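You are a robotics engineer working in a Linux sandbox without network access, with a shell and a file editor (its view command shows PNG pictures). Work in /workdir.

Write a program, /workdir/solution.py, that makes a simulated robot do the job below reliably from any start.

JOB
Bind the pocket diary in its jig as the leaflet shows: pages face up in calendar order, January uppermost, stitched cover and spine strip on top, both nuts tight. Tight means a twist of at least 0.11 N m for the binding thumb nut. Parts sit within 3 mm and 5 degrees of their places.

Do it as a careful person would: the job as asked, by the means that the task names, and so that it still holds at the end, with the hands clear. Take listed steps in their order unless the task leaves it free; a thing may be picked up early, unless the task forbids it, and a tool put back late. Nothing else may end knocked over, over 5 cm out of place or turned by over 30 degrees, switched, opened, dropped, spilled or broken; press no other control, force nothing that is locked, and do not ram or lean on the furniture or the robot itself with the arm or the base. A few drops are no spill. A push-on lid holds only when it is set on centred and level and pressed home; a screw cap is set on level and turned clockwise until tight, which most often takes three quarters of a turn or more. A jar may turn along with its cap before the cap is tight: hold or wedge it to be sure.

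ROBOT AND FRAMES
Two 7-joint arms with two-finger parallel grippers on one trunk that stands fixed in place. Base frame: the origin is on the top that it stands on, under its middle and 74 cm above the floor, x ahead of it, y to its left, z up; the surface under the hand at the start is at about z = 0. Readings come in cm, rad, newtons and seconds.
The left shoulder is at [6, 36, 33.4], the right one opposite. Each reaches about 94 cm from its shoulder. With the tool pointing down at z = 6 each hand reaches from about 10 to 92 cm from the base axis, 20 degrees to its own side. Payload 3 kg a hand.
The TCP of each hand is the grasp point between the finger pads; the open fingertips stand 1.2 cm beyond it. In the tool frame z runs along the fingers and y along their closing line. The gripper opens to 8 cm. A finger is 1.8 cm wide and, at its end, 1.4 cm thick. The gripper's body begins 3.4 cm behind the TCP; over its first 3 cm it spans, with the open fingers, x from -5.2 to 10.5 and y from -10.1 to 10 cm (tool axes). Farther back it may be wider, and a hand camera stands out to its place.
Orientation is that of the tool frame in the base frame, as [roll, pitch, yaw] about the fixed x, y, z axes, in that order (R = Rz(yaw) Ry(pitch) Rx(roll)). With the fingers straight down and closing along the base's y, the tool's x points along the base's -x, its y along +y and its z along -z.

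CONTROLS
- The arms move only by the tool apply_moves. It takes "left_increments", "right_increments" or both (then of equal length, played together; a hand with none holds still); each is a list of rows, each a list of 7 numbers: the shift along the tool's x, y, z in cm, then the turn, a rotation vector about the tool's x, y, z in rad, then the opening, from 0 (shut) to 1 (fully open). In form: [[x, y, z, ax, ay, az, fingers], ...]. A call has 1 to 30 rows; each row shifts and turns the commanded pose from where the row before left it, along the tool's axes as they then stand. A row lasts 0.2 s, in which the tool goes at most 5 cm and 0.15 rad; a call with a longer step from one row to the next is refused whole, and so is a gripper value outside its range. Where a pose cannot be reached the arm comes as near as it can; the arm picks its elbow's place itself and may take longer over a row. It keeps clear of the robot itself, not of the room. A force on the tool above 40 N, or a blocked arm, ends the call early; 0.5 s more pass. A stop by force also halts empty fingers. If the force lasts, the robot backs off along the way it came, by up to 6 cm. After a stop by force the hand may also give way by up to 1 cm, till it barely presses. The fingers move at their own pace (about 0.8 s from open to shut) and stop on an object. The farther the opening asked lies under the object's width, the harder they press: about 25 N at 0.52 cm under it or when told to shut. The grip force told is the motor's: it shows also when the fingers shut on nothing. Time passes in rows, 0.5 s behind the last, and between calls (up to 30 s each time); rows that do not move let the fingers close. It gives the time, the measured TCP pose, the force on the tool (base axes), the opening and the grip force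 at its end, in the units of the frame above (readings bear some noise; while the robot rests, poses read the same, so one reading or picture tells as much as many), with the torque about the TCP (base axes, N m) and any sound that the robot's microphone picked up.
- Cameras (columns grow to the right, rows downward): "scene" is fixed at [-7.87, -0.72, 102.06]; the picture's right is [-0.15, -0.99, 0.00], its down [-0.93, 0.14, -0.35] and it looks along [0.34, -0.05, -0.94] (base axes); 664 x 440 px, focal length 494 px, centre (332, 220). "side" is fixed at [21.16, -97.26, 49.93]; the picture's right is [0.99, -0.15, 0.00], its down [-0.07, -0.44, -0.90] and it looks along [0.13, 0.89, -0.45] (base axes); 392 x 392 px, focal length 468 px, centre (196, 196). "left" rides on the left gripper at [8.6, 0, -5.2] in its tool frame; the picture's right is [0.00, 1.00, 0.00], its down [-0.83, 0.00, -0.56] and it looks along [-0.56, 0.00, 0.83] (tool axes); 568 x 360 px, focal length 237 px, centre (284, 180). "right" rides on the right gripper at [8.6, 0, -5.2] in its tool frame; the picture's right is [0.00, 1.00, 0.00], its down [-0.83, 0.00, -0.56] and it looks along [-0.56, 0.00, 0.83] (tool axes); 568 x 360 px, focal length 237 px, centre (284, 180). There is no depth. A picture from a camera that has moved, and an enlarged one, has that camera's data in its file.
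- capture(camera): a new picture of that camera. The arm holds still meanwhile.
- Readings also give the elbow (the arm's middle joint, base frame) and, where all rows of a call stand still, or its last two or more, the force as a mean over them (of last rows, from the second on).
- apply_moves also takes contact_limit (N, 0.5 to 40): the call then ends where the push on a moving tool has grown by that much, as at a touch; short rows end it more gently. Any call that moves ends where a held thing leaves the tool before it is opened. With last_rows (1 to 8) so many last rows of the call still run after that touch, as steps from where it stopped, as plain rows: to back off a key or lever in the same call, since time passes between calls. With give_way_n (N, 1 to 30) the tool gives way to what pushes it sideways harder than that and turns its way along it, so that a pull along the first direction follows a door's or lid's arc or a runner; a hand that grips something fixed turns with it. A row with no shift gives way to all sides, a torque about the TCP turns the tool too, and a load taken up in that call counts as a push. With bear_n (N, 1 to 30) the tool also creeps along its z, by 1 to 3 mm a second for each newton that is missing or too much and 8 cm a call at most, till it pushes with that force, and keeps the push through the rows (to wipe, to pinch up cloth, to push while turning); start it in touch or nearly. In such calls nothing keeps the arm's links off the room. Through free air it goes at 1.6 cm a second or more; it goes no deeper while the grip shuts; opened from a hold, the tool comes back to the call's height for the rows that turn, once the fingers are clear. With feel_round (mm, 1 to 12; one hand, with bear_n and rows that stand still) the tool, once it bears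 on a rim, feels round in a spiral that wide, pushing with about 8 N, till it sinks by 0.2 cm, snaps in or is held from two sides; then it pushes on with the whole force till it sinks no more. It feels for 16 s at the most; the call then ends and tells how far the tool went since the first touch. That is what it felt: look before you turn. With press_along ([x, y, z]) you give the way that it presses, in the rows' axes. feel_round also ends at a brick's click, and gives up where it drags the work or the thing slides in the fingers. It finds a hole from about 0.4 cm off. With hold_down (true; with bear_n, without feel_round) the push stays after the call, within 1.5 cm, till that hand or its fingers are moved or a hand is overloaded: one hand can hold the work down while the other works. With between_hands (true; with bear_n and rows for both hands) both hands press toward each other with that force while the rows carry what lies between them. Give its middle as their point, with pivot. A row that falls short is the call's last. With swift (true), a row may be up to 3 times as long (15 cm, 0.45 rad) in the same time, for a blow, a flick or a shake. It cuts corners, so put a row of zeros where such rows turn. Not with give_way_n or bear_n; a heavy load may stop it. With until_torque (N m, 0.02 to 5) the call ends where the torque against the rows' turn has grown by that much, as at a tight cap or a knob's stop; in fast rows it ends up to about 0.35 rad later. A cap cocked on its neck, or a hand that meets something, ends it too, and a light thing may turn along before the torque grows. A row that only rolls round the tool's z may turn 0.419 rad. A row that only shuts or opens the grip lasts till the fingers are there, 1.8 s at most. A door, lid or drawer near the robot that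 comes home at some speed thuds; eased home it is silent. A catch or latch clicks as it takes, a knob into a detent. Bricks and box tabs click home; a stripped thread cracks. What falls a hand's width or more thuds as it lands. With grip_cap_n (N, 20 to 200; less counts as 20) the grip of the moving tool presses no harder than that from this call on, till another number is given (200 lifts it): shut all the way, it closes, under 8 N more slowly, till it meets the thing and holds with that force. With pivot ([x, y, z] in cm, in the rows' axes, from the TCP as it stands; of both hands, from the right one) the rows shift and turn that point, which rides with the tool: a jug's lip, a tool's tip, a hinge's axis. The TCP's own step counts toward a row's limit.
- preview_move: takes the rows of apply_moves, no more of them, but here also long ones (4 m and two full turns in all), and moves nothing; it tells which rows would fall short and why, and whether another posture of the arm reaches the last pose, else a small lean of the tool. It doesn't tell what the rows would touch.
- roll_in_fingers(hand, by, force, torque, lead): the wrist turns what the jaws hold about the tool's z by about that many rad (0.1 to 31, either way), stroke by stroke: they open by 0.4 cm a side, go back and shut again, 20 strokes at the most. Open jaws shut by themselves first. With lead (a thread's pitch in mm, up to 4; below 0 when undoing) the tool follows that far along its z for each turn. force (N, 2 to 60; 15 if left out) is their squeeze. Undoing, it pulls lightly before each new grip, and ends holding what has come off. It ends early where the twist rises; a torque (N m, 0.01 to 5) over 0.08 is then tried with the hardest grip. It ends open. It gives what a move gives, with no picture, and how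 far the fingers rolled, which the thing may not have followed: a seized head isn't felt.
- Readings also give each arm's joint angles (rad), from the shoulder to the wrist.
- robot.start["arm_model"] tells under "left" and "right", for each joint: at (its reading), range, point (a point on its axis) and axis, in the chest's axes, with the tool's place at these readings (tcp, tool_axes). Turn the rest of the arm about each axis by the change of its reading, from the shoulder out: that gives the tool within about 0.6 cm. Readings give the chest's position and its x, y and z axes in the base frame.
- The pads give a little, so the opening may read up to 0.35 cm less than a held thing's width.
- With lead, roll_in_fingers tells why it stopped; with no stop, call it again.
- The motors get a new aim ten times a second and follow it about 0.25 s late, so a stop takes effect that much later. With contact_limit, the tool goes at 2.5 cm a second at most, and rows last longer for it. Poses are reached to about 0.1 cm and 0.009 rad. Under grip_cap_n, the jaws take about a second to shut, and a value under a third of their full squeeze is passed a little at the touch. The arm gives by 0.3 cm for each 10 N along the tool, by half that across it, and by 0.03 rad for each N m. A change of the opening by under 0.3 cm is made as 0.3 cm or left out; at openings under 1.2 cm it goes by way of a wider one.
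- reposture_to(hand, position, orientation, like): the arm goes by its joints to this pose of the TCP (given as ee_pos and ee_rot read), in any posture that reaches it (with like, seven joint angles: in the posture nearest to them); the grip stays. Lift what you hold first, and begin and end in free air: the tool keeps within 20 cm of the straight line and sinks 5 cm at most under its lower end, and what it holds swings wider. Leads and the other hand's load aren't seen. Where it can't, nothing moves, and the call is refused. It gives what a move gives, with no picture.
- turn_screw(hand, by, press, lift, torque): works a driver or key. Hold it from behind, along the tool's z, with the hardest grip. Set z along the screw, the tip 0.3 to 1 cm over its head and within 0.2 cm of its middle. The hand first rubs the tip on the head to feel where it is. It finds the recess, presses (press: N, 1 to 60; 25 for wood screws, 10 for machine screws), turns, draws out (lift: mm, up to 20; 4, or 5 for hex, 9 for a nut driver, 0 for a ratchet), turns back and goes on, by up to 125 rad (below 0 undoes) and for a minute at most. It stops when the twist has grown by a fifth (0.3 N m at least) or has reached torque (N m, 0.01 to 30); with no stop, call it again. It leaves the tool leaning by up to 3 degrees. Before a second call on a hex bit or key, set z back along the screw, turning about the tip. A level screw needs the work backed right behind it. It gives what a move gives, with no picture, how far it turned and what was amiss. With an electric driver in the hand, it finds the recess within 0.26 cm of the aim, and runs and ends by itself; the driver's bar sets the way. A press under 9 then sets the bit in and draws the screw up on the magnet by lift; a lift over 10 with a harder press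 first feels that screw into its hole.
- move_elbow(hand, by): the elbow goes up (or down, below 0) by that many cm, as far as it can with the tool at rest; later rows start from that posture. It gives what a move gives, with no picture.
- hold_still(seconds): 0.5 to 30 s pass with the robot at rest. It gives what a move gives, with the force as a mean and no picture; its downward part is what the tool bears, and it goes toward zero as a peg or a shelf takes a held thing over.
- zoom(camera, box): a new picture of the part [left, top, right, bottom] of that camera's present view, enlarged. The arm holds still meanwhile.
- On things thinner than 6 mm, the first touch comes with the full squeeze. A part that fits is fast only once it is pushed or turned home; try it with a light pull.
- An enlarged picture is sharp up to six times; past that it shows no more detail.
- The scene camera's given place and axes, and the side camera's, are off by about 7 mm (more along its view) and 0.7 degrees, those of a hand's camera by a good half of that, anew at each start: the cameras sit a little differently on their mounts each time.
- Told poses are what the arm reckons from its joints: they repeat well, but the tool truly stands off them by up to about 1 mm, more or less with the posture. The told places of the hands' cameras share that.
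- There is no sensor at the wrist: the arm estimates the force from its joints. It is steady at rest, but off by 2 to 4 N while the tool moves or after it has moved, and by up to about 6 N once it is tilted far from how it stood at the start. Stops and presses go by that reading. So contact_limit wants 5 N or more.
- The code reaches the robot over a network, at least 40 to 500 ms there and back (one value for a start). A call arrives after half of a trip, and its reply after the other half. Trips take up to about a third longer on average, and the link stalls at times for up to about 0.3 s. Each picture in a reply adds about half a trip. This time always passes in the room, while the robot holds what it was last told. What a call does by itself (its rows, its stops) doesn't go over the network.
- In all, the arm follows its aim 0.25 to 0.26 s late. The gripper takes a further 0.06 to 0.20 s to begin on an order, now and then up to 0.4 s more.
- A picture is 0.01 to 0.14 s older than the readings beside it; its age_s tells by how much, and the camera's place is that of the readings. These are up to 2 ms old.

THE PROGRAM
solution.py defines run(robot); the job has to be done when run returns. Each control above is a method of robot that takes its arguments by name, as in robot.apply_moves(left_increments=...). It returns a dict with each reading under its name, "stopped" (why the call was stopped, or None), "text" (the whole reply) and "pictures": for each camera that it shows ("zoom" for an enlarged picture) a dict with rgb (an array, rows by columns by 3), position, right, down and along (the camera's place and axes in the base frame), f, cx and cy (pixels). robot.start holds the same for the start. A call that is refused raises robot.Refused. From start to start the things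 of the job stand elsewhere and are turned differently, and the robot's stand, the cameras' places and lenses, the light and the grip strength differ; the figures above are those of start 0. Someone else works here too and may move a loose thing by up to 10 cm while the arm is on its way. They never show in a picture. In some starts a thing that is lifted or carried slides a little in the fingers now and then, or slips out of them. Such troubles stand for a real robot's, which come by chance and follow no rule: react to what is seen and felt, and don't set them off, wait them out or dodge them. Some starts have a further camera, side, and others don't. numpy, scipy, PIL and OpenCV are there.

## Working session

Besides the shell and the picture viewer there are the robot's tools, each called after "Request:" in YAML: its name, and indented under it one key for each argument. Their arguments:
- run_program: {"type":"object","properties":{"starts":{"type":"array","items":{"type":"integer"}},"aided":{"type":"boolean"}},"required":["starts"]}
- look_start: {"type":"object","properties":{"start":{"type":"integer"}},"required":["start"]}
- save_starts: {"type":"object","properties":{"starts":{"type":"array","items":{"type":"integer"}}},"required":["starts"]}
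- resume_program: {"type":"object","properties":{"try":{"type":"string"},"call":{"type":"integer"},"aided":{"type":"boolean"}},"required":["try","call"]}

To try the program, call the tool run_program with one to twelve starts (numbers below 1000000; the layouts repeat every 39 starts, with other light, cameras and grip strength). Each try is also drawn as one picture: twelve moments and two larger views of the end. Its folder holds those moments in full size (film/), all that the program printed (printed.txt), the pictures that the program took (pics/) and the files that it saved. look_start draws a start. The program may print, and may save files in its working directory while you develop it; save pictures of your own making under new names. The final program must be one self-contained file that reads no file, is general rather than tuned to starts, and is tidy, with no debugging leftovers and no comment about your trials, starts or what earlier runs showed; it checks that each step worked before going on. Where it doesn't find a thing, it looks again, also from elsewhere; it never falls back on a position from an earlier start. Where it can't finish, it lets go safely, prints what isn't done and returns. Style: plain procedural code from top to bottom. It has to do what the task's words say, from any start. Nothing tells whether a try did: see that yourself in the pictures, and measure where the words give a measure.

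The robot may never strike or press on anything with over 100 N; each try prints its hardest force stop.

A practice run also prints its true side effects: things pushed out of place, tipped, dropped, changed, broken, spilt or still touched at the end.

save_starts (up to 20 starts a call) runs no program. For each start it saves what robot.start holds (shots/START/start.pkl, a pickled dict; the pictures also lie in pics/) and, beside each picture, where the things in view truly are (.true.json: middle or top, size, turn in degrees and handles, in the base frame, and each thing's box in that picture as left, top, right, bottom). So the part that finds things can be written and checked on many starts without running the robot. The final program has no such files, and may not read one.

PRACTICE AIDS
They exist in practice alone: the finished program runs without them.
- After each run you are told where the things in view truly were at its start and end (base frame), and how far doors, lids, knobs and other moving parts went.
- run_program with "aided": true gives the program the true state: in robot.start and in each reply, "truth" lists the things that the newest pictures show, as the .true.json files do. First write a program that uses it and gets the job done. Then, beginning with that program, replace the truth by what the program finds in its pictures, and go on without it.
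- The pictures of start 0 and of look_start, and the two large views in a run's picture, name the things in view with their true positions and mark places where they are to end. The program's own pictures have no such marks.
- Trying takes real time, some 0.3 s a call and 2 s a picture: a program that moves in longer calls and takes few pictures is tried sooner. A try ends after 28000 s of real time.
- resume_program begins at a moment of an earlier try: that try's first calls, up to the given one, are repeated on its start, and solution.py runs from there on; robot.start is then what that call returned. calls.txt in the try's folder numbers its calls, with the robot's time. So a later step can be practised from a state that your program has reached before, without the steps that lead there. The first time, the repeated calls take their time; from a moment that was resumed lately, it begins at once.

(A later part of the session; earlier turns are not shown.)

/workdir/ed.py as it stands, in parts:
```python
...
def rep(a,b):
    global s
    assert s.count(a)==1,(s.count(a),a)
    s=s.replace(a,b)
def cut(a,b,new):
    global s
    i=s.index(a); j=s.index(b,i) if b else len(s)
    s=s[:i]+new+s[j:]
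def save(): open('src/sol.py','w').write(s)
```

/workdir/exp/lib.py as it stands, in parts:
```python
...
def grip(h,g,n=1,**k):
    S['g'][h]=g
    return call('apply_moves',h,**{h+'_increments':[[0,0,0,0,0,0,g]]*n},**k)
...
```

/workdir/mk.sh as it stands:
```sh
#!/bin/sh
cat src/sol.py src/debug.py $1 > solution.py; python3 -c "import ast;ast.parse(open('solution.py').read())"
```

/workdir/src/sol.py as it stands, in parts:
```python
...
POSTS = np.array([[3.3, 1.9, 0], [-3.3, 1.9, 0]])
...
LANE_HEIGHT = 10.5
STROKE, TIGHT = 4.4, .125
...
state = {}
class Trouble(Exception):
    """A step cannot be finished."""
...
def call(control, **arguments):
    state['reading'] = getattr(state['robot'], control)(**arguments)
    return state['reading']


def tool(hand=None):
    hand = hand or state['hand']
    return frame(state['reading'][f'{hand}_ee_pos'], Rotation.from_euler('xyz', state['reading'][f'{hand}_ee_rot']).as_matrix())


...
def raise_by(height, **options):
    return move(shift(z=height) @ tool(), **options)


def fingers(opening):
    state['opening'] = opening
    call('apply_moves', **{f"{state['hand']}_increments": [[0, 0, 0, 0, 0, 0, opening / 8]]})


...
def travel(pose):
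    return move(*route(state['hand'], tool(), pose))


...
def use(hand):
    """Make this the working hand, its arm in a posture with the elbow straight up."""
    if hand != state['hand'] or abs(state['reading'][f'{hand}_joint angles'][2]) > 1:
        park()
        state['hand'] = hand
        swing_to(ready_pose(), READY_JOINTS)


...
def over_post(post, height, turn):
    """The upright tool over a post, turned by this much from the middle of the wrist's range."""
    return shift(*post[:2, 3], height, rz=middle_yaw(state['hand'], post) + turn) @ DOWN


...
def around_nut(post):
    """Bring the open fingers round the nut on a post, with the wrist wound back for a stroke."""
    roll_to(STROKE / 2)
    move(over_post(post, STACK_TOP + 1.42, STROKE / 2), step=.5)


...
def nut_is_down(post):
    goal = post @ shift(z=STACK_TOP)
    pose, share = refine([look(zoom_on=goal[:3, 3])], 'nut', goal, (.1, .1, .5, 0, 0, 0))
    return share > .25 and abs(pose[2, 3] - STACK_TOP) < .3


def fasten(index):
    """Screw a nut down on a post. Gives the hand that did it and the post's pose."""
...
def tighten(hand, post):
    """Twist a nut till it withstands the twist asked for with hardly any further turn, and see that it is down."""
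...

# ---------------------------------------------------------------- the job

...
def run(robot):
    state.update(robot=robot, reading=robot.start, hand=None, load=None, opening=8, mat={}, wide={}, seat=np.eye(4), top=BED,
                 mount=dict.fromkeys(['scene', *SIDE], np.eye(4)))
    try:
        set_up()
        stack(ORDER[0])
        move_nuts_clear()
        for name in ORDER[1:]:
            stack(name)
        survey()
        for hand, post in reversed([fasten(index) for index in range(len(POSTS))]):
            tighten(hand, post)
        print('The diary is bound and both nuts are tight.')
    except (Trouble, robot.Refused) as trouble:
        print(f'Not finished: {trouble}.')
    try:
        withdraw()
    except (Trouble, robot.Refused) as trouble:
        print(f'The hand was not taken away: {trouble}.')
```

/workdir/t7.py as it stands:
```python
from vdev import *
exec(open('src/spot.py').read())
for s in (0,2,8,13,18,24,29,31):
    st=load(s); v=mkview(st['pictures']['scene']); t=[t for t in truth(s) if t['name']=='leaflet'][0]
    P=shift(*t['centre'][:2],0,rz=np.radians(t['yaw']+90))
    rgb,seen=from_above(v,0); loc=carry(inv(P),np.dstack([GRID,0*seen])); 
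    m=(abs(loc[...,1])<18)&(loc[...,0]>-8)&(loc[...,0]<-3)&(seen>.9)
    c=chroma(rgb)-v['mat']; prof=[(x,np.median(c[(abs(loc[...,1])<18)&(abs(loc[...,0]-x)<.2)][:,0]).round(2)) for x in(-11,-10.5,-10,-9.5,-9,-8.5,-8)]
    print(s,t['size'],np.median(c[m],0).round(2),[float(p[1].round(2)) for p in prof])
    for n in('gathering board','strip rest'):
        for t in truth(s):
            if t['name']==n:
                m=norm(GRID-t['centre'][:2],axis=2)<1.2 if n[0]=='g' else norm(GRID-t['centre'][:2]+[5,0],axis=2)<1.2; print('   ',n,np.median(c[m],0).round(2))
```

```bash
cd /workdir && cat lg.sh st.sh; ls runs | tail -15; grep -n "roll_in_fingers" runs/043_start41/log.txt | cut -c1-420; cat exp/t8.py; cat src/debug.py
```

```text
#!/bin/sh
# lg.sh RUN START FROM_REGEX N [GREP]
f=runs/$1_start$2/log.txt; [ -f $f ] || f=runs/$1_start$2/printed.txt
sed -n "/$3/,\$p" $f | grep -E "${5:-.}" | sed 's/ q \[.*//; s/apply_moves//; s/  */ /g; s/ l0\.0\]/]/g' | cut -c1-150 | head -$4
#!/bin/sh
# st.sh RUN : one line of counts a start
for d in runs/$1_start*; do f=$d/log.txt; [ -f $f ] || f=$d/printed.txt
echo "${d#*_} left=$(grep -c 'left the tool' $f) pickNone=$(grep -c '= pick None' $f) picks=$(grep -c '= pick \[' $f) grips=$(grep -c ' grip ' $f) setdown=$(grep -c '= set_down' $f) unseated=$(grep -c 'is_seated False' $f) missed=$(grep -c 'close_on False' $f) nostart=$(grep -c 'start_nut None' $f) gone=$(grep -c 'screw_down False' $f) rif=$(grep -c roll_in_f $f) spiral=$(grep -c "first touch" $f) reach=$(grep -c 'out of reach' $f) surveys=$(grep -c '= survey' $f) | $(tail -2 $d/printed.txt | grep -v '^real' | tail -1 | cut -c1-70)"; done
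041_start41
041_start7
041_start8
041_start9
042_start35
043_start10
043_start12
043_start15
043_start16
043_start18
043_start20
043_start22
043_start24
043_start41
043_start8
483:760s c440      ! roll_in_fingers the twist at the wrist rose to the torque asked fo fingers rolled: 0.401 | strokes: 2 [28.24, -3.09, 7.47] F [0.2, 0.4, 0.9] w 2.79 q [0.281, 0.351, 0.675, 2.525, -0.585, 0.401, 1.395]
485:778s c444      ! roll_in_fingers the twist at the wrist rose to the torque asked fo fingers rolled: 0.384 | strokes: 2 [28.22, -3.08, 7.43] F [1.4, -0.4, 1.0] w 2.79 q [0.305, 0.344, 0.654, 2.529, -0.565, 0.391, 1.36]
487:795s c448      ! roll_in_fingers the twist at the wrist rose to the torque asked fo fingers rolled: 0.157 | strokes: 2 [28.24, -3.13, 7.48] F [2.0, -0.2, 2.4] w 2.73 q [0.384, 0.323, 0.586, 2.534, -0.492, 0.375, 1.602]
489:811s c452      ! roll_in_fingers the twist at the wrist rose to the torque asked fo fingers rolled: 0.279 | strokes: 2 [28.26, -3.1, 7.44] F [0.9, -0.2, 1.3] w 2.79 q [0.351, 0.332, 0.613, 2.532, -0.524, 0.382, 1.361]
491:828s c456      ! roll_in_fingers the twist at the wrist rose to the torque asked fo fingers rolled: 0.401 | strokes: 2 [28.26, -3.1, 7.32] F [1.0, -0.9, 2.0] w 2.79 q [0.374, 0.33, 0.593, 2.532, -0.51, 0.377, 1.332]
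493:845s c460      ! roll_in_fingers the twist at the wrist rose to the torque asked fo fingers rolled: 0.384 | strokes: 2 [28.27, -3.07, 7.34] F [1.3, 0.0, 2.0] w 2.79 q [0.398, 0.323, 0.569, 2.534, -0.503, 0.37, 1.297]
495:864s c466     ! roll_in_fingers the twist at the wrist rose to the torque asked fo fingers rolled: 0.297 | strokes: 2 [28.19, -3.13, 7.38] F [1.4, -0.9, 2.1] w 2.79 q [0.387, 0.325, 0.583, 2.534, -0.506, 0.375, 1.264]
497:882s c470     ! roll_in_fingers the twist at the wrist rose to the torque asked fo fingers rolled: 0.297 | strokes: 2 [28.22, -3.05, 7.33] F [0.3, -1.0, 1.3] w 2.79 q [0.407, 0.321, 0.564, 2.536, -0.489, 0.368, 1.25]
499:899s c474     ! roll_in_fingers  fingers rolled: 0.506 | strokes: 1 [28.21, -3.08, 7.44] F [0.4, -0.4, 0.6] w 2.79 q [0.518, 0.297, 0.468, 2.545, -0.389, 0.354, 1.187]
501:908s c478     ! roll_in_fingers  fingers rolled: 0.506 | strokes: 1 [28.26, -3.08, 7.41] F [-0.1, -1.6, 1.9] w 2.79 q [0.606, 0.284, 0.391, 2.548, -0.323, 0.344, 1.145]
506:925s c487      ! roll_in_fingers the twist at the wrist rose to the torque asked fo fingers rolled: 0.314 | strokes: 2 [34.85, -3.16, 7.4] F [0.8, -1.4, 2.3] w 2.79 q [0.565, 0.347, 0.328, 2.429, -0.304, 0.394, 1.271]
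508:941s c491      ! roll_in_fingers the twist at the wrist rose to the torque asked fo fingers rolled: 0.314 | strokes: 2 [34.92, -3.14, 7.44] F [1.7, 0.6, 2.0] w 2.79 q [0.576, 0.346, 0.319, 2.429, -0.291, 0.394, 1.258]
510:958s c495      ! roll_in_fingers the twist at the wrist rose to the torque asked fo fingers rolled: 0.314 | strokes: 2 [34.79, -3.16, 7.42] F [0.8, -0.1, 1.0] w 2.79 q [0.585, 0.344, 0.312, 2.431, -0.286, 0.393, 1.251]
512:974s c499      ! roll_in_fingers the twist at the wrist rose to the torque asked fo fingers rolled: 0.314 | strokes: 2 [34.91, -3.09, 7.37] F [0.6, -1.7, 2.1] w 2.79 q [0.595, 0.344, 0.3, 2.431, -0.279, 0.391, 1.243]
514:990s c503      ! roll_in_fingers the twist at the wrist rose to the torque asked fo fingers rolled: 0.279 | strokes: 2 [34.88, -3.15, 7.44] F [1.1, -0.2, 0.4] w 2.79 q [0.599, 0.344, 0.298, 2.429, -0.253, 0.396, 1.246]
516:1008s c507      ! roll_in_fingers the twist at the wrist rose to the torque asked fo fingers rolled: 0.314 | strokes: 2 [34.86, -3.17, 7.36] F [0.2, 0.1, 0.8] w 2.79 q [0.606, 0.346, 0.293, 2.428, -0.253, 0.394, 1.22]
518:1026s c513     ! roll_in_fingers the twist at the wrist rose to the torque asked fo fingers rolled: 0.192 | strokes: 2 [34.83, -3.14, 7.34] F [1.6, -0.8, 2.3] w 2.79 q [0.593, 0.346, 0.304, 2.429, -0.265, 0.393, 1.213]
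520:1042s c517     ! roll_in_fingers  fingers rolled: 0.506 | strokes: 2 [34.86, -3.13, 7.44] F [0.1, -1.3, 1.0] w 2.83 q [0.597, 0.344, 0.3, 2.429, -0.258, 0.394, 0.998]
522:1060s c521     ! roll_in_fingers  fingers rolled: 0.506 | strokes: 1 [34.89, -3.12, 7.39] F [1.1, 0.2, 1.6] w 2.81 q [0.632, 0.34, 0.271, 2.429, -0.246, 0.393, 1.089]
524:1069s c525     ! roll_in_fingers  fingers rolled: 0.506 | strokes: 1 [34.82, -3.16, 7.44] F [1.2, -0.4, 1.8] w 2.82 q [0.637, 0.339, 0.265, 2.429, -0.241, 0.394, 1.084]
528:1088s c532  real 2025 {'n': 108, 't0': 1798148906, 'depth': 0, 'calls': 532, 'apply_moves': 358, 't_apply_moves': 1038, 'reposture_to': 18, 't_reposture_to': 96, 'capture': 108, 't_capture': 122, 'preview_move': 24, 't_preview_move': 38, 'zoom': 4, 't_zoom': 5, 'roll_in_fingers': 20, 't_roll_in_fingers': 627} cpu 78

_tighten = tighten
def tighten(hand, post):
    try: _tighten(hand, post)
    except Trouble as e: print(e)
    def nut(): return [t['yaw'] for t in state['robot'].capture(camera=hand)['truth'] if 'nut' in t['name'] and abs(t['centre'][0] - post[0, 3]) < 1]
    out = [nut()]
    for tq in (.14, .17, .2, .25):
        around_nut(post); r = call('roll_in_fingers', hand=hand, by=.5, torque=tq, lead=.8, force=60); fingers(3)
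        out.append(f"{tq}:{r['fingers rolled']}{'s' if r['stopped'] else ''}")
    fingers(0); out.append(state['reading'][hand + '_gripper_force']); fingers(3)
    raise_by(LANE_HEIGHT - tool()[2, 3]); print(hand, *out, nut())


# ================= debugging wrapper (development only)
import time as _time, pickle as _pickle, traceback as _tb, inspect as _inspect
from PIL import Image as _Image
np.set_printoptions(precision=2, suppress=True, linewidth=200)
_D = dict(n=0, truth=[], t0=_time.time(), depth=0)
_LOG = open('log.txt', 'w')
def _p(*a):
    print(f"{state['reading']['clock']:.0f}s c{_D.get('calls',0)}", ' ' * _D['depth'], *a, flush=True, file=_LOG)
def _s(v):
    if isinstance(v, np.ndarray) and v.shape == (4, 4):
        w = v @ DOWN if v[2, 2] < 0 else v
        return f"[{v[0,3]:.2f} {v[1,3]:.2f} {v[2,3]:.2f} y{np.degrees(heading(w)):.1f} l{np.degrees(lean(v)):.1f}]"
    if isinstance(v, dict): return f"v{v.get('n')}"
    if isinstance(v, (tuple, list)): return '(' + ','.join(_s(x) for x in v) + ')'
    if isinstance(v, (float, np.floating)): return f'{v:.2f}'
    return str(v)
def _truth(name, pose):
    key = {'spine strip': 'spine strip', **dict.fromkeys(NUTS, 'thumb nut'), 'front cover': 'front cover'}.get(name, name)
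    T = [t for t in _D['truth'] if key in t['name']]
    if not T or pose is None: return ''
    t = min(T, key=lambda t: norm(np.array(t['centre'][:2]) - pose[:2, 3]))
    return f"T{t['centre'][:2]} z{t['foot_top_z'][0]} y{t['yaw']+90:.0f} l{t['tilt']}"
class _Robot:
    def __init__(self, r): self.r = r; self.start = r.start; self.Refused = r.Refused
    def __getattr__(self, k):
        def f(**a):
            _D['calls'] = _D.get('calls', 0) + 1
            t = _time.time()
            out = getattr(self.r, k)(**a)
            _D[k] = _D.get(k, 0) + 1; _D['t_'+k] = _D.get('t_'+k, 0.) + _time.time() - t
            if out.get('truth') is not None and k in ('capture', 'zoom'): _D['truth'] = out['truth']
            extra = [l for l in out['text'].split('\n') if l and not l.startswith(('stopped', 'left_', 'right_', 'chest', 'clock')) and 'joints allow' not in l and 'stops so far' not in l]
            if k in ('apply_moves', 'roll_in_fingers', 'reposture_to') and (out['stopped'] or extra):
                h = state['hand']; _p('   !', k, str(out['stopped'] or '').replace('the force on the tool changed by as much as was asked','touch')[:50], ' | '.join(extra)[:200], out[h + '_ee_pos'], 'F', out[h + '_force'], 'w', out[h + '_width'], 'q', out[h + '_joint angles'] if 'reach' in out['text'] or k != 'apply_moves' else '')
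            if 'bear_n' in a: _p('   bear', round(POST_TIP - out[state['hand'] + '_ee_pos'][2] + state['held'][2, 3], 2), out[state['hand'] + '_ee_pos'], out[state['hand'] + '_force'])
            if k == 'preview_move' and 'every row is in reach' not in out['text'] and VERBOSE > 1: _p('   preview', out['text'][:200].replace('\n', ' '))
            return out
        return f
VERBOSE = 1
def _wrap(name, before=False):
    f = globals()[name]
    def g(*a, **k):
        if before: _p(name, *[_s(x) for x in a])
        _D['depth'] += before
        try: out = f(*a, **k)
        finally: _D['depth'] -= before
        tr = ''
        if name in ('refine', 'spot', 'locate'): tr = _truth(a[1], out[0] if name == 'refine' else out)
        if name == 'refine' and not np.any(a[3]): _p(' share', _s(out[1]))
        elif name == 'refine': _p(' refine', _s(a[0]), a[1][:6], _s(out), 'd', (inv(a[2]) @ out[0])[:3, 3], tr)
        elif name == 'spot': _p(' spot', _s(a[0]), a[1][:6], _s(out), tr)
        elif name == 'choose_grip': _p(' grip', out[0][0], np.degrees(out[0][1:3]), out[0][3:], 'previews', _D.get('preview_move'))
        elif name == 'fingers': _p(' fingers', a[0], '->', width(), state['reading'][state['hand'] + '_gripper_force'], _s(tool()), 'q', np.array(state['reading'][state['hand'] + '_joint angles']))
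        elif name == 'calibrate': _p(' mount', state['mount'][a[0]][:3, 3], np.degrees(Rotation.from_matrix(state['mount'][a[0]][:3, :3]).as_rotvec()), _s(state['jig']), state['mat'][a[0]])
        elif name == 'fit':
            if len(a[3]) == 9: _p(' calib share', _s(out[1]), len(a[0]))
        else: _p('=', name, _s(out))
        return out
    globals()[name] = g
for _n in ('refine', 'spot', 'choose_grip', 'fingers', 'calibrate', 'fit', 'is_seated', 'close_on', 'nut_is_down', 'how_nut_rests'):
    _wrap(_n)
for _n in ('stack', 'pick', 'thread', 'set_down', 'fasten', 'start_nut', 'screw_down', 'survey', 'fetch', 'tighten', 'move_nuts_clear'):
    _wrap(_n, True)
_look = look
def look(*a, **k):
    v = _look(*a, **k); _D['n'] += 1; v['n'] = _D['n']
    d = {k: (x.astype(np.uint8) if k in ('rgb', 'clear') else x) for k, x in v.items()}
    d['jpg'] = cv2.imencode('.jpg', d.pop('rgb'), [1, 97, cv2.IMWRITE_JPEG_SAMPLING_FACTOR, cv2.IMWRITE_JPEG_SAMPLING_FACTOR_444])[1]; d['clear'] = cv2.imencode('.png', d['clear'])[1]
    d['truth'] = _D['truth']; _D.setdefault('views', {})[v['n']] = d
    return v
_run = run
def run(robot):
    try:
        _run(_Robot(robot))
    except Exception:
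        print(_tb.format_exc())
    _pickle.dump((_D.get('views'), {k: state.get(k) for k in ('mat', 'mount', 'jig', 'leaflet', 'seat', 'top')}), open('x_views.pkl', 'wb'))
    _p('real', round(_time.time() - _D['t0']), {k: round(v) for k, v in _D.items() if isinstance(v, (int, float))}, 'cpu', round(_time.process_time()))
```

```bash
cd /workdir && for s in 8 10 12 15 16 18 20 22 24; do echo == $s; grep -n "roll_in_fingers" runs/043_start$s/log.txt | cut -c1-330 | head -4; done
```

```text
== 8
579:777s c510      ! roll_in_fingers the twist at the wrist rose to the torque asked fo fingers rolled: 0.017 | strokes: 2 [28.28, 6.91, 7.44] F [-1.2, 0.0, 0.2] w 2.67 q [0.75, 0.339, 0.304, 2.436, -0.258, 0.398, -2.772]
584:794s c517     ! roll_in_fingers the twist at the wrist rose to the torque asked fo fingers rolled: 0.035 | strokes: 2 [28.31, 6.9, 7.44] F [1.0, -1.0, 0.9] w 2.67 q [0.73, 0.342, 0.321, 2.438, -0.281, 0.393, -2.751]
586:809s c521     ! roll_in_fingers the twist at the wrist rose to the torque asked fo fingers rolled: 0.035 | strokes: 2 [28.31, 6.9, 7.43] F [0.6, -0.3, 0.1] w 2.67 q [0.716, 0.344, 0.333, 2.436, -0.293, 0.393, -2.745]
588:824s c525     ! roll_in_fingers the twist at the wrist rose to the torque asked fo fingers rolled: 0.035 | strokes: 2 [28.31, 6.9, 7.4] F [0.0, -0.7, 0.6] w 2.67 q [0.705, 0.346, 0.342, 2.436, -0.302, 0.394, -2.726]
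== 10
516:732s c465      ! roll_in_fingers the twist at the wrist rose to the torque asked fo fingers rolled: 0.017 | strokes: 2 [28.52, -3.06, 7.44] F [-0.6, -3.7, 2.9] w 2.8 q [0.335, 0.337, 0.623, 2.527, -0.527, 0.386, 1.765]
521:749s c472     ! roll_in_fingers the twist at the wrist rose to the torque asked fo fingers rolled: 0.157 | strokes: 2 [28.35, -3.09, 7.35] F [-0.7, 1.6, 1.8] w 2.77 q [0.307, 0.346, 0.649, 2.527, -0.555, 0.389, 1.55]
523:764s c476     ! roll_in_fingers the twist at the wrist rose to the torque asked fo fingers rolled: 0.035 | strokes: 2 [28.35, -3.14, 7.44] F [1.4, 1.5, 0.2] w 2.77 q [0.33, 0.339, 0.63, 2.527, -0.555, 0.386, 1.518]
525:780s c480     ! roll_in_fingers the twist at the wrist rose to the torque asked fo fingers rolled: 0.297 | strokes: 2 [28.38, -3.13, 7.4] F [0.4, 0.1, 1.7] w 2.77 q [0.34, 0.337, 0.62, 2.529, -0.546, 0.384, 1.468]
== 12
509:697s c459      ! roll_in_fingers the twist at the wrist rose to the torque asked fo fingers rolled: 0.017 | strokes: 2 [28.38, 7.03, 7.46] F [1.3, -0.4, -1.3] w 2.68 q [0.754, 0.339, 0.298, 2.435, -0.257, 0.396, -2.782]
514:715s c466     ! roll_in_fingers the twist at the wrist rose to the torque asked fo fingers rolled: 0.0 | strokes: 2 [28.36, 7.02, 7.4] F [0.1, 0.3, 0.6] w 2.68 q [0.73, 0.344, 0.321, 2.433, -0.284, 0.396, -2.772]
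516:730s c470     ! roll_in_fingers the twist at the wrist rose to the torque asked fo fingers rolled: 0.035 | strokes: 2 [28.29, 6.94, 7.38] F [-0.3, 0.4, 0.5] w 2.68 q [0.723, 0.344, 0.326, 2.436, -0.29, 0.393, -2.726]
518:746s c474     ! roll_in_fingers the twist at the wrist rose to the torque asked fo fingers rolled: 0.035 | strokes: 2 [28.36, 6.99, 7.46] F [-0.1, 0.8, -0.5] w 2.68 q [0.71, 0.344, 0.339, 2.433, -0.293, 0.398, -2.697]
== 15
519:803s c477      ! roll_in_fingers the twist at the wrist rose to the torque asked fo fingers rolled: 0.017 | strokes: 2 [28.25, 6.88, 7.43] F [-0.3, -0.8, 1.1] w 2.8 q [0.651, 0.351, 0.391, 2.433, -0.339, 0.407, -2.724]
524:822s c484     ! roll_in_fingers the twist at the wrist rose to the torque asked fo fingers rolled: 0.035 | strokes: 2 [28.24, 6.88, 7.48] F [1.1, -1.4, 0.6] w 2.8 q [0.63, 0.353, 0.41, 2.433, -0.356, 0.408, -2.698]
526:838s c488     ! roll_in_fingers the twist at the wrist rose to the torque asked fo fingers rolled: 0.332 | strokes: 2 [28.25, 6.92, 7.46] F [-0.4, -0.6, 0.0] w 2.77 q [0.689, 0.346, 0.358, 2.435, -0.302, 0.403, -2.337]
528:855s c492     ! roll_in_fingers the twist at the wrist rose to the torque asked fo fingers rolled: 0.035 | strokes: 2 [28.23, 6.89, 7.35] F [-0.1, -1.3, 0.2] w 2.69 q [0.606, 0.361, 0.431, 2.433, -0.386, 0.403, -2.616]
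== 16
530:778s c493      ! roll_in_fingers the twist at the wrist rose to the torque asked fo fingers rolled: 0.035 | strokes: 2 [28.31, 11.97, 7.54] F [0.4, 0.7, 0.8] w 2.66 q [-0.056, 0.056, 0.81, 2.932, -0.243, 0.175, 1.52]
535:797s c500     ! roll_in_fingers the twist at the wrist rose to the torque asked fo fingers rolled: 0.035 | strokes: 2 [28.29, 11.92, 7.44] F [1.3, 0.5, 1.1] w 2.66 q [-0.138, 0.072, 0.874, 2.925, -0.309, 0.182, 1.576]
537:813s c504     ! roll_in_fingers the twist at the wrist rose to the torque asked fo fingers rolled: 0.035 | strokes: 2 [28.28, 11.94, 7.51] F [0.6, 1.0, 0.3] w 2.66 q [-0.136, 0.063, 0.883, 2.929, -0.267, 0.182, 1.52]
539:829s c508     ! roll_in_fingers the twist at the wrist rose to the torque asked fo fingers rolled: 0.035 | strokes: 2 [28.26, 11.96, 7.43] F [0.1, -0.1, -0.3] w 2.68 q [-0.112, 0.068, 0.855, 2.929, -0.281, 0.178, 1.511]
== 18
514:767s c472      ! roll_in_fingers the twist at the wrist rose to the torque asked fo fingers rolled: 0.017 | strokes: 2 [28.31, 11.88, 7.4] F [-1.5, 0.5, 0.3] w 2.78 q [-0.028, 0.93, 1.14, 2.19, -1.187, 0.904, -2.213]
519:785s c479     ! roll_in_fingers the twist at the wrist rose to the torque asked fo fingers rolled: 0.035 | strokes: 2 [28.33, 11.87, 7.44] F [-0.4, -0.6, 0.0] w 2.78 q [-0.017, 0.911, 1.126, 2.192, -1.168, 0.888, -2.189]
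521:800s c483     ! roll_in_fingers the twist at the wrist rose to the torque asked fo fingers rolled: 0.052 | strokes: 2 [28.34, 11.88, 7.4] F [-0.9, -0.3, 0.2] w 2.78 q [-0.012, 0.902, 1.119, 2.192, -1.162, 0.88, -2.208]
523:816s c487     ! roll_in_fingers  fingers rolled: 0.506 | strokes: 2 [28.33, 11.91, 7.45] F [-0.1, -0.5, -0.5] w 2.78 q [0.108, 0.74, 0.979, 2.211, -0.981, 0.735, -1.819]
== 20
479:770s c430      ! roll_in_fingers the twist at the wrist rose to the torque asked fo fingers rolled: 0.035 | strokes: 2 [28.36, 6.92, 7.4] F [1.6, -1.6, 2.7] w 2.77 q [0.485, 0.386, 0.539, 2.419, -0.476, 0.436, -2.564]
484:789s c437     ! roll_in_fingers the twist at the wrist rose to the torque asked fo fingers rolled: 0.035 | strokes: 2 [28.33, 6.88, 7.48] F [0.0, -1.1, 2.0] w 2.77 q [0.469, 0.387, 0.553, 2.421, -0.483, 0.44, -2.548]
486:806s c441     ! roll_in_fingers the twist at the wrist rose to the torque asked fo fingers rolled: 0.035 | strokes: 2 [28.44, 6.97, 7.4] F [0.5, -0.6, 1.0] w 2.77 q [0.468, 0.391, 0.553, 2.419, -0.492, 0.431, -2.51]
488:821s c445     ! roll_in_fingers the twist at the wrist rose to the torque asked fo fingers rolled: 0.035 | strokes: 2 [28.45, 6.92, 7.38] F [-0.5, 0.6, 2.2] w 2.77 q [0.461, 0.394, 0.56, 2.419, -0.506, 0.433, -2.503]
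== 22
483:694s c442      ! roll_in_fingers the twist at the wrist rose to the torque asked fo fingers rolled: 0.035 | strokes: 2 [28.28, -3.16, 7.35] F [2.4, -1.0, -1.9] w 2.77 q [1.452, 0.187, -0.414, 2.716, 0.284, 0.267, -3.135]
488:711s c449     ! roll_in_fingers the twist at the wrist rose to the torque asked fo fingers rolled: 0.035 | strokes: 2 [28.24, -3.2, 7.36] F [1.9, 1.0, -0.2] w 2.77 q [1.422, 0.183, -0.389, 2.716, 0.267, 0.269, -3.107]
490:726s c453     ! roll_in_fingers the twist at the wrist rose to the torque asked fo fingers rolled: 0.017 | strokes: 2 [28.3, -3.15, 7.39] F [2.7, 0.0, -0.7] w 2.77 q [1.391, 0.18, -0.361, 2.719, 0.246, 0.262, -3.084]
492:741s c457     ! roll_in_fingers the twist at the wrist rose to the torque asked fo fingers rolled: 0.035 | strokes: 2 [28.31, -3.1, 7.45] F [1.6, 0.2, -0.9] w 2.77 q [1.367, 0.176, -0.342, 2.717, 0.227, 0.267, -3.023]
== 24
457:826s c421      ! roll_in_fingers the twist at the wrist rose to the torque asked fo fingers rolled: 0.035 | strokes: 2 [28.28, 1.97, 7.36] F [0.9, -0.1, 0.4] w 2.78 q [0.232, 0.248, 0.651, 2.67, -0.515, 0.309, 1.705]
462:846s c428     ! roll_in_fingers the twist at the wrist rose to the torque asked fo fingers rolled: 0.017 | strokes: 2 [28.36, 1.88, 7.39] F [-0.7, -1.2, 2.4] w 2.68 q [0.232, 0.25, 0.653, 2.667, -0.511, 0.312, 1.676]
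464:863s c432     ! roll_in_fingers the twist at the wrist rose to the torque asked fo fingers rolled: 0.035 | strokes: 2 [28.3, 1.91, 7.38] F [-0.8, -1.2, 0.4] w 2.78 q [0.241, 0.246, 0.646, 2.67, -0.501, 0.309, 1.651]
466:879s c436     ! roll_in_fingers the twist at the wrist rose to the torque asked fo fingers rolled: 0.035 | strokes: 2 [28.33, 1.9, 7.46] F [-0.1, -0.4, 0.9] w 2.68 q [0.244, 0.243, 0.644, 2.67, -0.483, 0.311, 1.613]
```

```bash
cd /workdir && for s in 41 8 10 12 15 16 18 20 22 24; do echo == $s; cat runs/043_start$s/printed.txt | cut -c1-300 | head -8; done; ls runs/043_start41; cat exp/t7.py
```

```text
== 41
a nut is not known to be down and tight
left [71.0] 0.14:0.297s 0.17:0.297s 0.2:0.506 0.25:0.506 20.8 [70.0]
a nut is not known to be down and tight
left [54.0] 0.14:0.192s 0.17:0.506 0.2:0.506 0.25:0.506 21.1 [52.0]
The diary is bound and both nuts are tight.
== 8
right [-48.0] 0.14:0.035s 0.17:0.035s 0.2:0.035s 0.25:0.035s 43.4 [-49.0]
right [-66.0] 0.14:0.035s 0.17:0.035s 0.2:0.035s 0.25:0.192s 43.6 [-65.0]
The diary is bound and both nuts are tight.
== 10
left [-130.0] 0.14:0.157s 0.17:0.035s 0.2:0.297s 0.25:0.297s 40.8 [-130.0]
left [-156.0] 0.14:0.035s 0.17:0.035s 0.2:0.297s 0.25:0.297s 41.1 [-157.0]
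The diary is bound and both nuts are tight.
== 12
right [136.0] 0.14:0.0s 0.17:0.035s 0.2:0.035s 0.25:0.349s 40.7 [136.0]
left [-82.0] 0.14:0.035s 0.17:0.035s 0.2:0.035s 0.25:0.192s 40.5 [-81.0]
The diary is bound and both nuts are tight.
== 15
right [17.0] 0.14:0.035s 0.17:0.332s 0.2:0.035s 0.25:0.297s 33.2 [16.0]
left [-2.0] 0.14:0.035s 0.17:0.035s 0.2:0.035s 0.25:0.297s 33.6 [-3.0]
The diary is bound and both nuts are tight.
== 16
left [-12.0] 0.14:0.035s 0.17:0.035s 0.2:0.035s 0.25:0.035s 41.4 [-13.0]
left [-150.0] 0.14:0.035s 0.17:0.035s 0.2:0.017s 0.25:0.506 41.8 [-152.0]
The diary is bound and both nuts are tight.
== 18
right [73.0] 0.14:0.035s 0.17:0.052s 0.2:0.506 0.25:0.506 32.0 [72.0]
left [-23.0] 0.14:0.349s 0.17:0.297s 0.2:0.297s 0.25:0.506 31.8 [-26.0]
The diary is bound and both nuts are tight.
== 20
right [64.0] 0.14:0.035s 0.17:0.035s 0.2:0.035s 0.25:0.035s 42.2 [64.0]
left [-16.0] 0.14:0.035s 0.17:0.035s 0.2:0.035s 0.25:0.035s 42.9 [-16.0]
The diary is bound and both nuts are tight.
== 22
right [117.0] 0.14:0.035s 0.17:0.017s 0.2:0.035s 0.25:0.035s 38.7 [117.0]
right [-125.0] 0.14:0.017s 0.17:0.035s 0.2:0.035s 0.25:0.035s 39.7 [-126.0]
The diary is bound and both nuts are tight.
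== 24
left [-27.0] 0.14:0.017s 0.17:0.035s 0.2:0.035s 0.25:0.035s 39.1 [-27.0]
right [-26.0] 0.14:0.035s 0.17:0.035s 0.2:0.017s 0.25:0.035s 39.2 [-27.0]
The diary is bound and both nuts are tight.
calls.txt
film
film.png
log.txt
pics
printed.txt
solution.py
x_views.pkl

def run(robot):
    robot = _Robot(robot)
    state.update(robot=robot, reading=robot.start, hand='right', load=None, opening=3, mat={}, wide={}, seat=np.eye(4), top=6)
    post = shift(28.32, -3.12)
    def nut(): return [t['yaw'] for t in robot.capture(camera='right')['truth'] if 'nut' in t['name'] and t['centre'][0] < 31]
    try:
        for force, h in ((60, 1.42), (60, 1.27), (60, 1.8)):
            out = []
            for tq in (.11, .125, .14, .16, .2):
                roll_to(1.5)
                move(over_post(post, STACK_TOP + h, 1.5), step=.5)
                r = call('roll_in_fingers', hand='right', by=.4, torque=tq, lead=.8, force=force)
                out.append(f"{tq}:{r['fingers rolled']}{'s' if r['stopped'] else ''}"); fingers(3)
            print(force, h, *out, nut())
        for pace in (.1, .41):
            out = []
            for tq in (.15, .2, .3, .4):
                for k in range(2):
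                    roll_to(2); move(over_post(post, STACK_TOP + 1.42, 2), step=.5); fingers(0)
                    r = call('apply_moves', right_increments=[[0, 0, 0, 0, 0, pace, 0]] * 5, until_torque=tq); fingers(3)
                    out.append(f"{tq}:{(r['stopped'] or ' ' * 16)[15]}")
            print(pace, *out, nut())
    except Exception:
        print(_tb.format_exc()[-400:])
```

```bash
cd /workdir && cat > /tmp/e.py <<'EOF'
exec(open('ed.py').read())
cut('def tighten(hand, post):', '# ---------------------------------------------------------------- the job', '''def tighten(hand, post):
    """Twist a nut with the hardest grip. Tells whether it is down and has withstood the twist asked for twice."""
    use(hand)
    state['opening'] = 3
    if not travel(over_post(post, LANE_HEIGHT, STROKE / 2)):
        return False
    withstood = 0
    for _ in range(6):
        around_nut(post)
        withstood += 'rose to the torque' in call('roll_in_fingers', hand=hand, by=3, force=60, torque=TIGHT, lead=.8)['text']
        fingers(3)
        if withstood == 2:
            break
    raise_by(LANE_HEIGHT - tool()[2, 3])
    return withstood == 2 and nut_is_down(post)


''')
rep('''        for hand, post in reversed([fasten(index) for index in range(len(POSTS))]):
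            tighten(hand, post)
''', '''        nuts = [fasten(index) for index in range(len(POSTS))]
        if not all([tighten(hand, post) for hand, post in reversed(nuts)]):
            raise Trouble('a nut is not known to be down and tight')
''')
save()
EOF
python3 /tmp/e.py; cat ed.py; sed -n '/^def tighten/,$p' src/sol.py; ./mk.sh; python3 -c "import ast;ast.parse(open('solution.py').read())"
```

```text
s=open('src/sol.py').read()
def rep(a,b):
    global s
    assert s.count(a)==1,(s.count(a),a)
    s=s.replace(a,b)
def cut(a,b,new):
    global s
    i=s.index(a); j=s.index(b,i) if b else len(s)
    s=s[:i]+new+s[j:]
def save(): open('src/sol.py','w').write(s)
def tighten(hand, post):
    """Twist a nut with the hardest grip. Tells whether it is down and has withstood the twist asked for twice."""
    use(hand)
    state['opening'] = 3
    if not travel(over_post(post, LANE_HEIGHT, STROKE / 2)):
        return False
    withstood = 0
    for _ in range(6):
        around_nut(post)
        withstood += 'rose to the torque' in call('roll_in_fingers', hand=hand, by=3, force=60, torque=TIGHT, lead=.8)['text']
        fingers(3)
        if withstood == 2:
            break
    raise_by(LANE_HEIGHT - tool()[2, 3])
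    return withstood == 2 and nut_is_down(post)


# ---------------------------------------------------------------- the job

def withdraw():
    """Put down whatever is held and take the hand away."""
    if state['hand'] and state['load'] and holding(state['load']):
        try:
            set_down()
        except Trouble:
            raise_by(-tool()[2, 3], step=.5, contact_limit=5)
            fingers(open_width(state['load']))
    park()


def run(robot):
    state.update(robot=robot, reading=robot.start, hand=None, load=None, opening=8, mat={}, wide={}, seat=np.eye(4), top=BED,
                 mount=dict.fromkeys(['scene', *SIDE], np.eye(4)))
    try:
        set_up()
        stack(ORDER[0])
        move_nuts_clear()
        for name in ORDER[1:]:
            stack(name)
        survey()
        nuts = [fasten(index) for index in range(len(POSTS))]
        if not all([tighten(hand, post) for hand, post in reversed(nuts)]):
            raise Trouble('a nut is not known to be down and tight')
        print('The diary is bound and both nuts are tight.')
    except (Trouble, robot.Refused) as trouble:
        print(f'Not finished: {trouble}.')
    try:
        withdraw()
    except (Trouble, robot.Refused) as trouble:
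        print(f'The hand was not taken away: {trouble}.')
```

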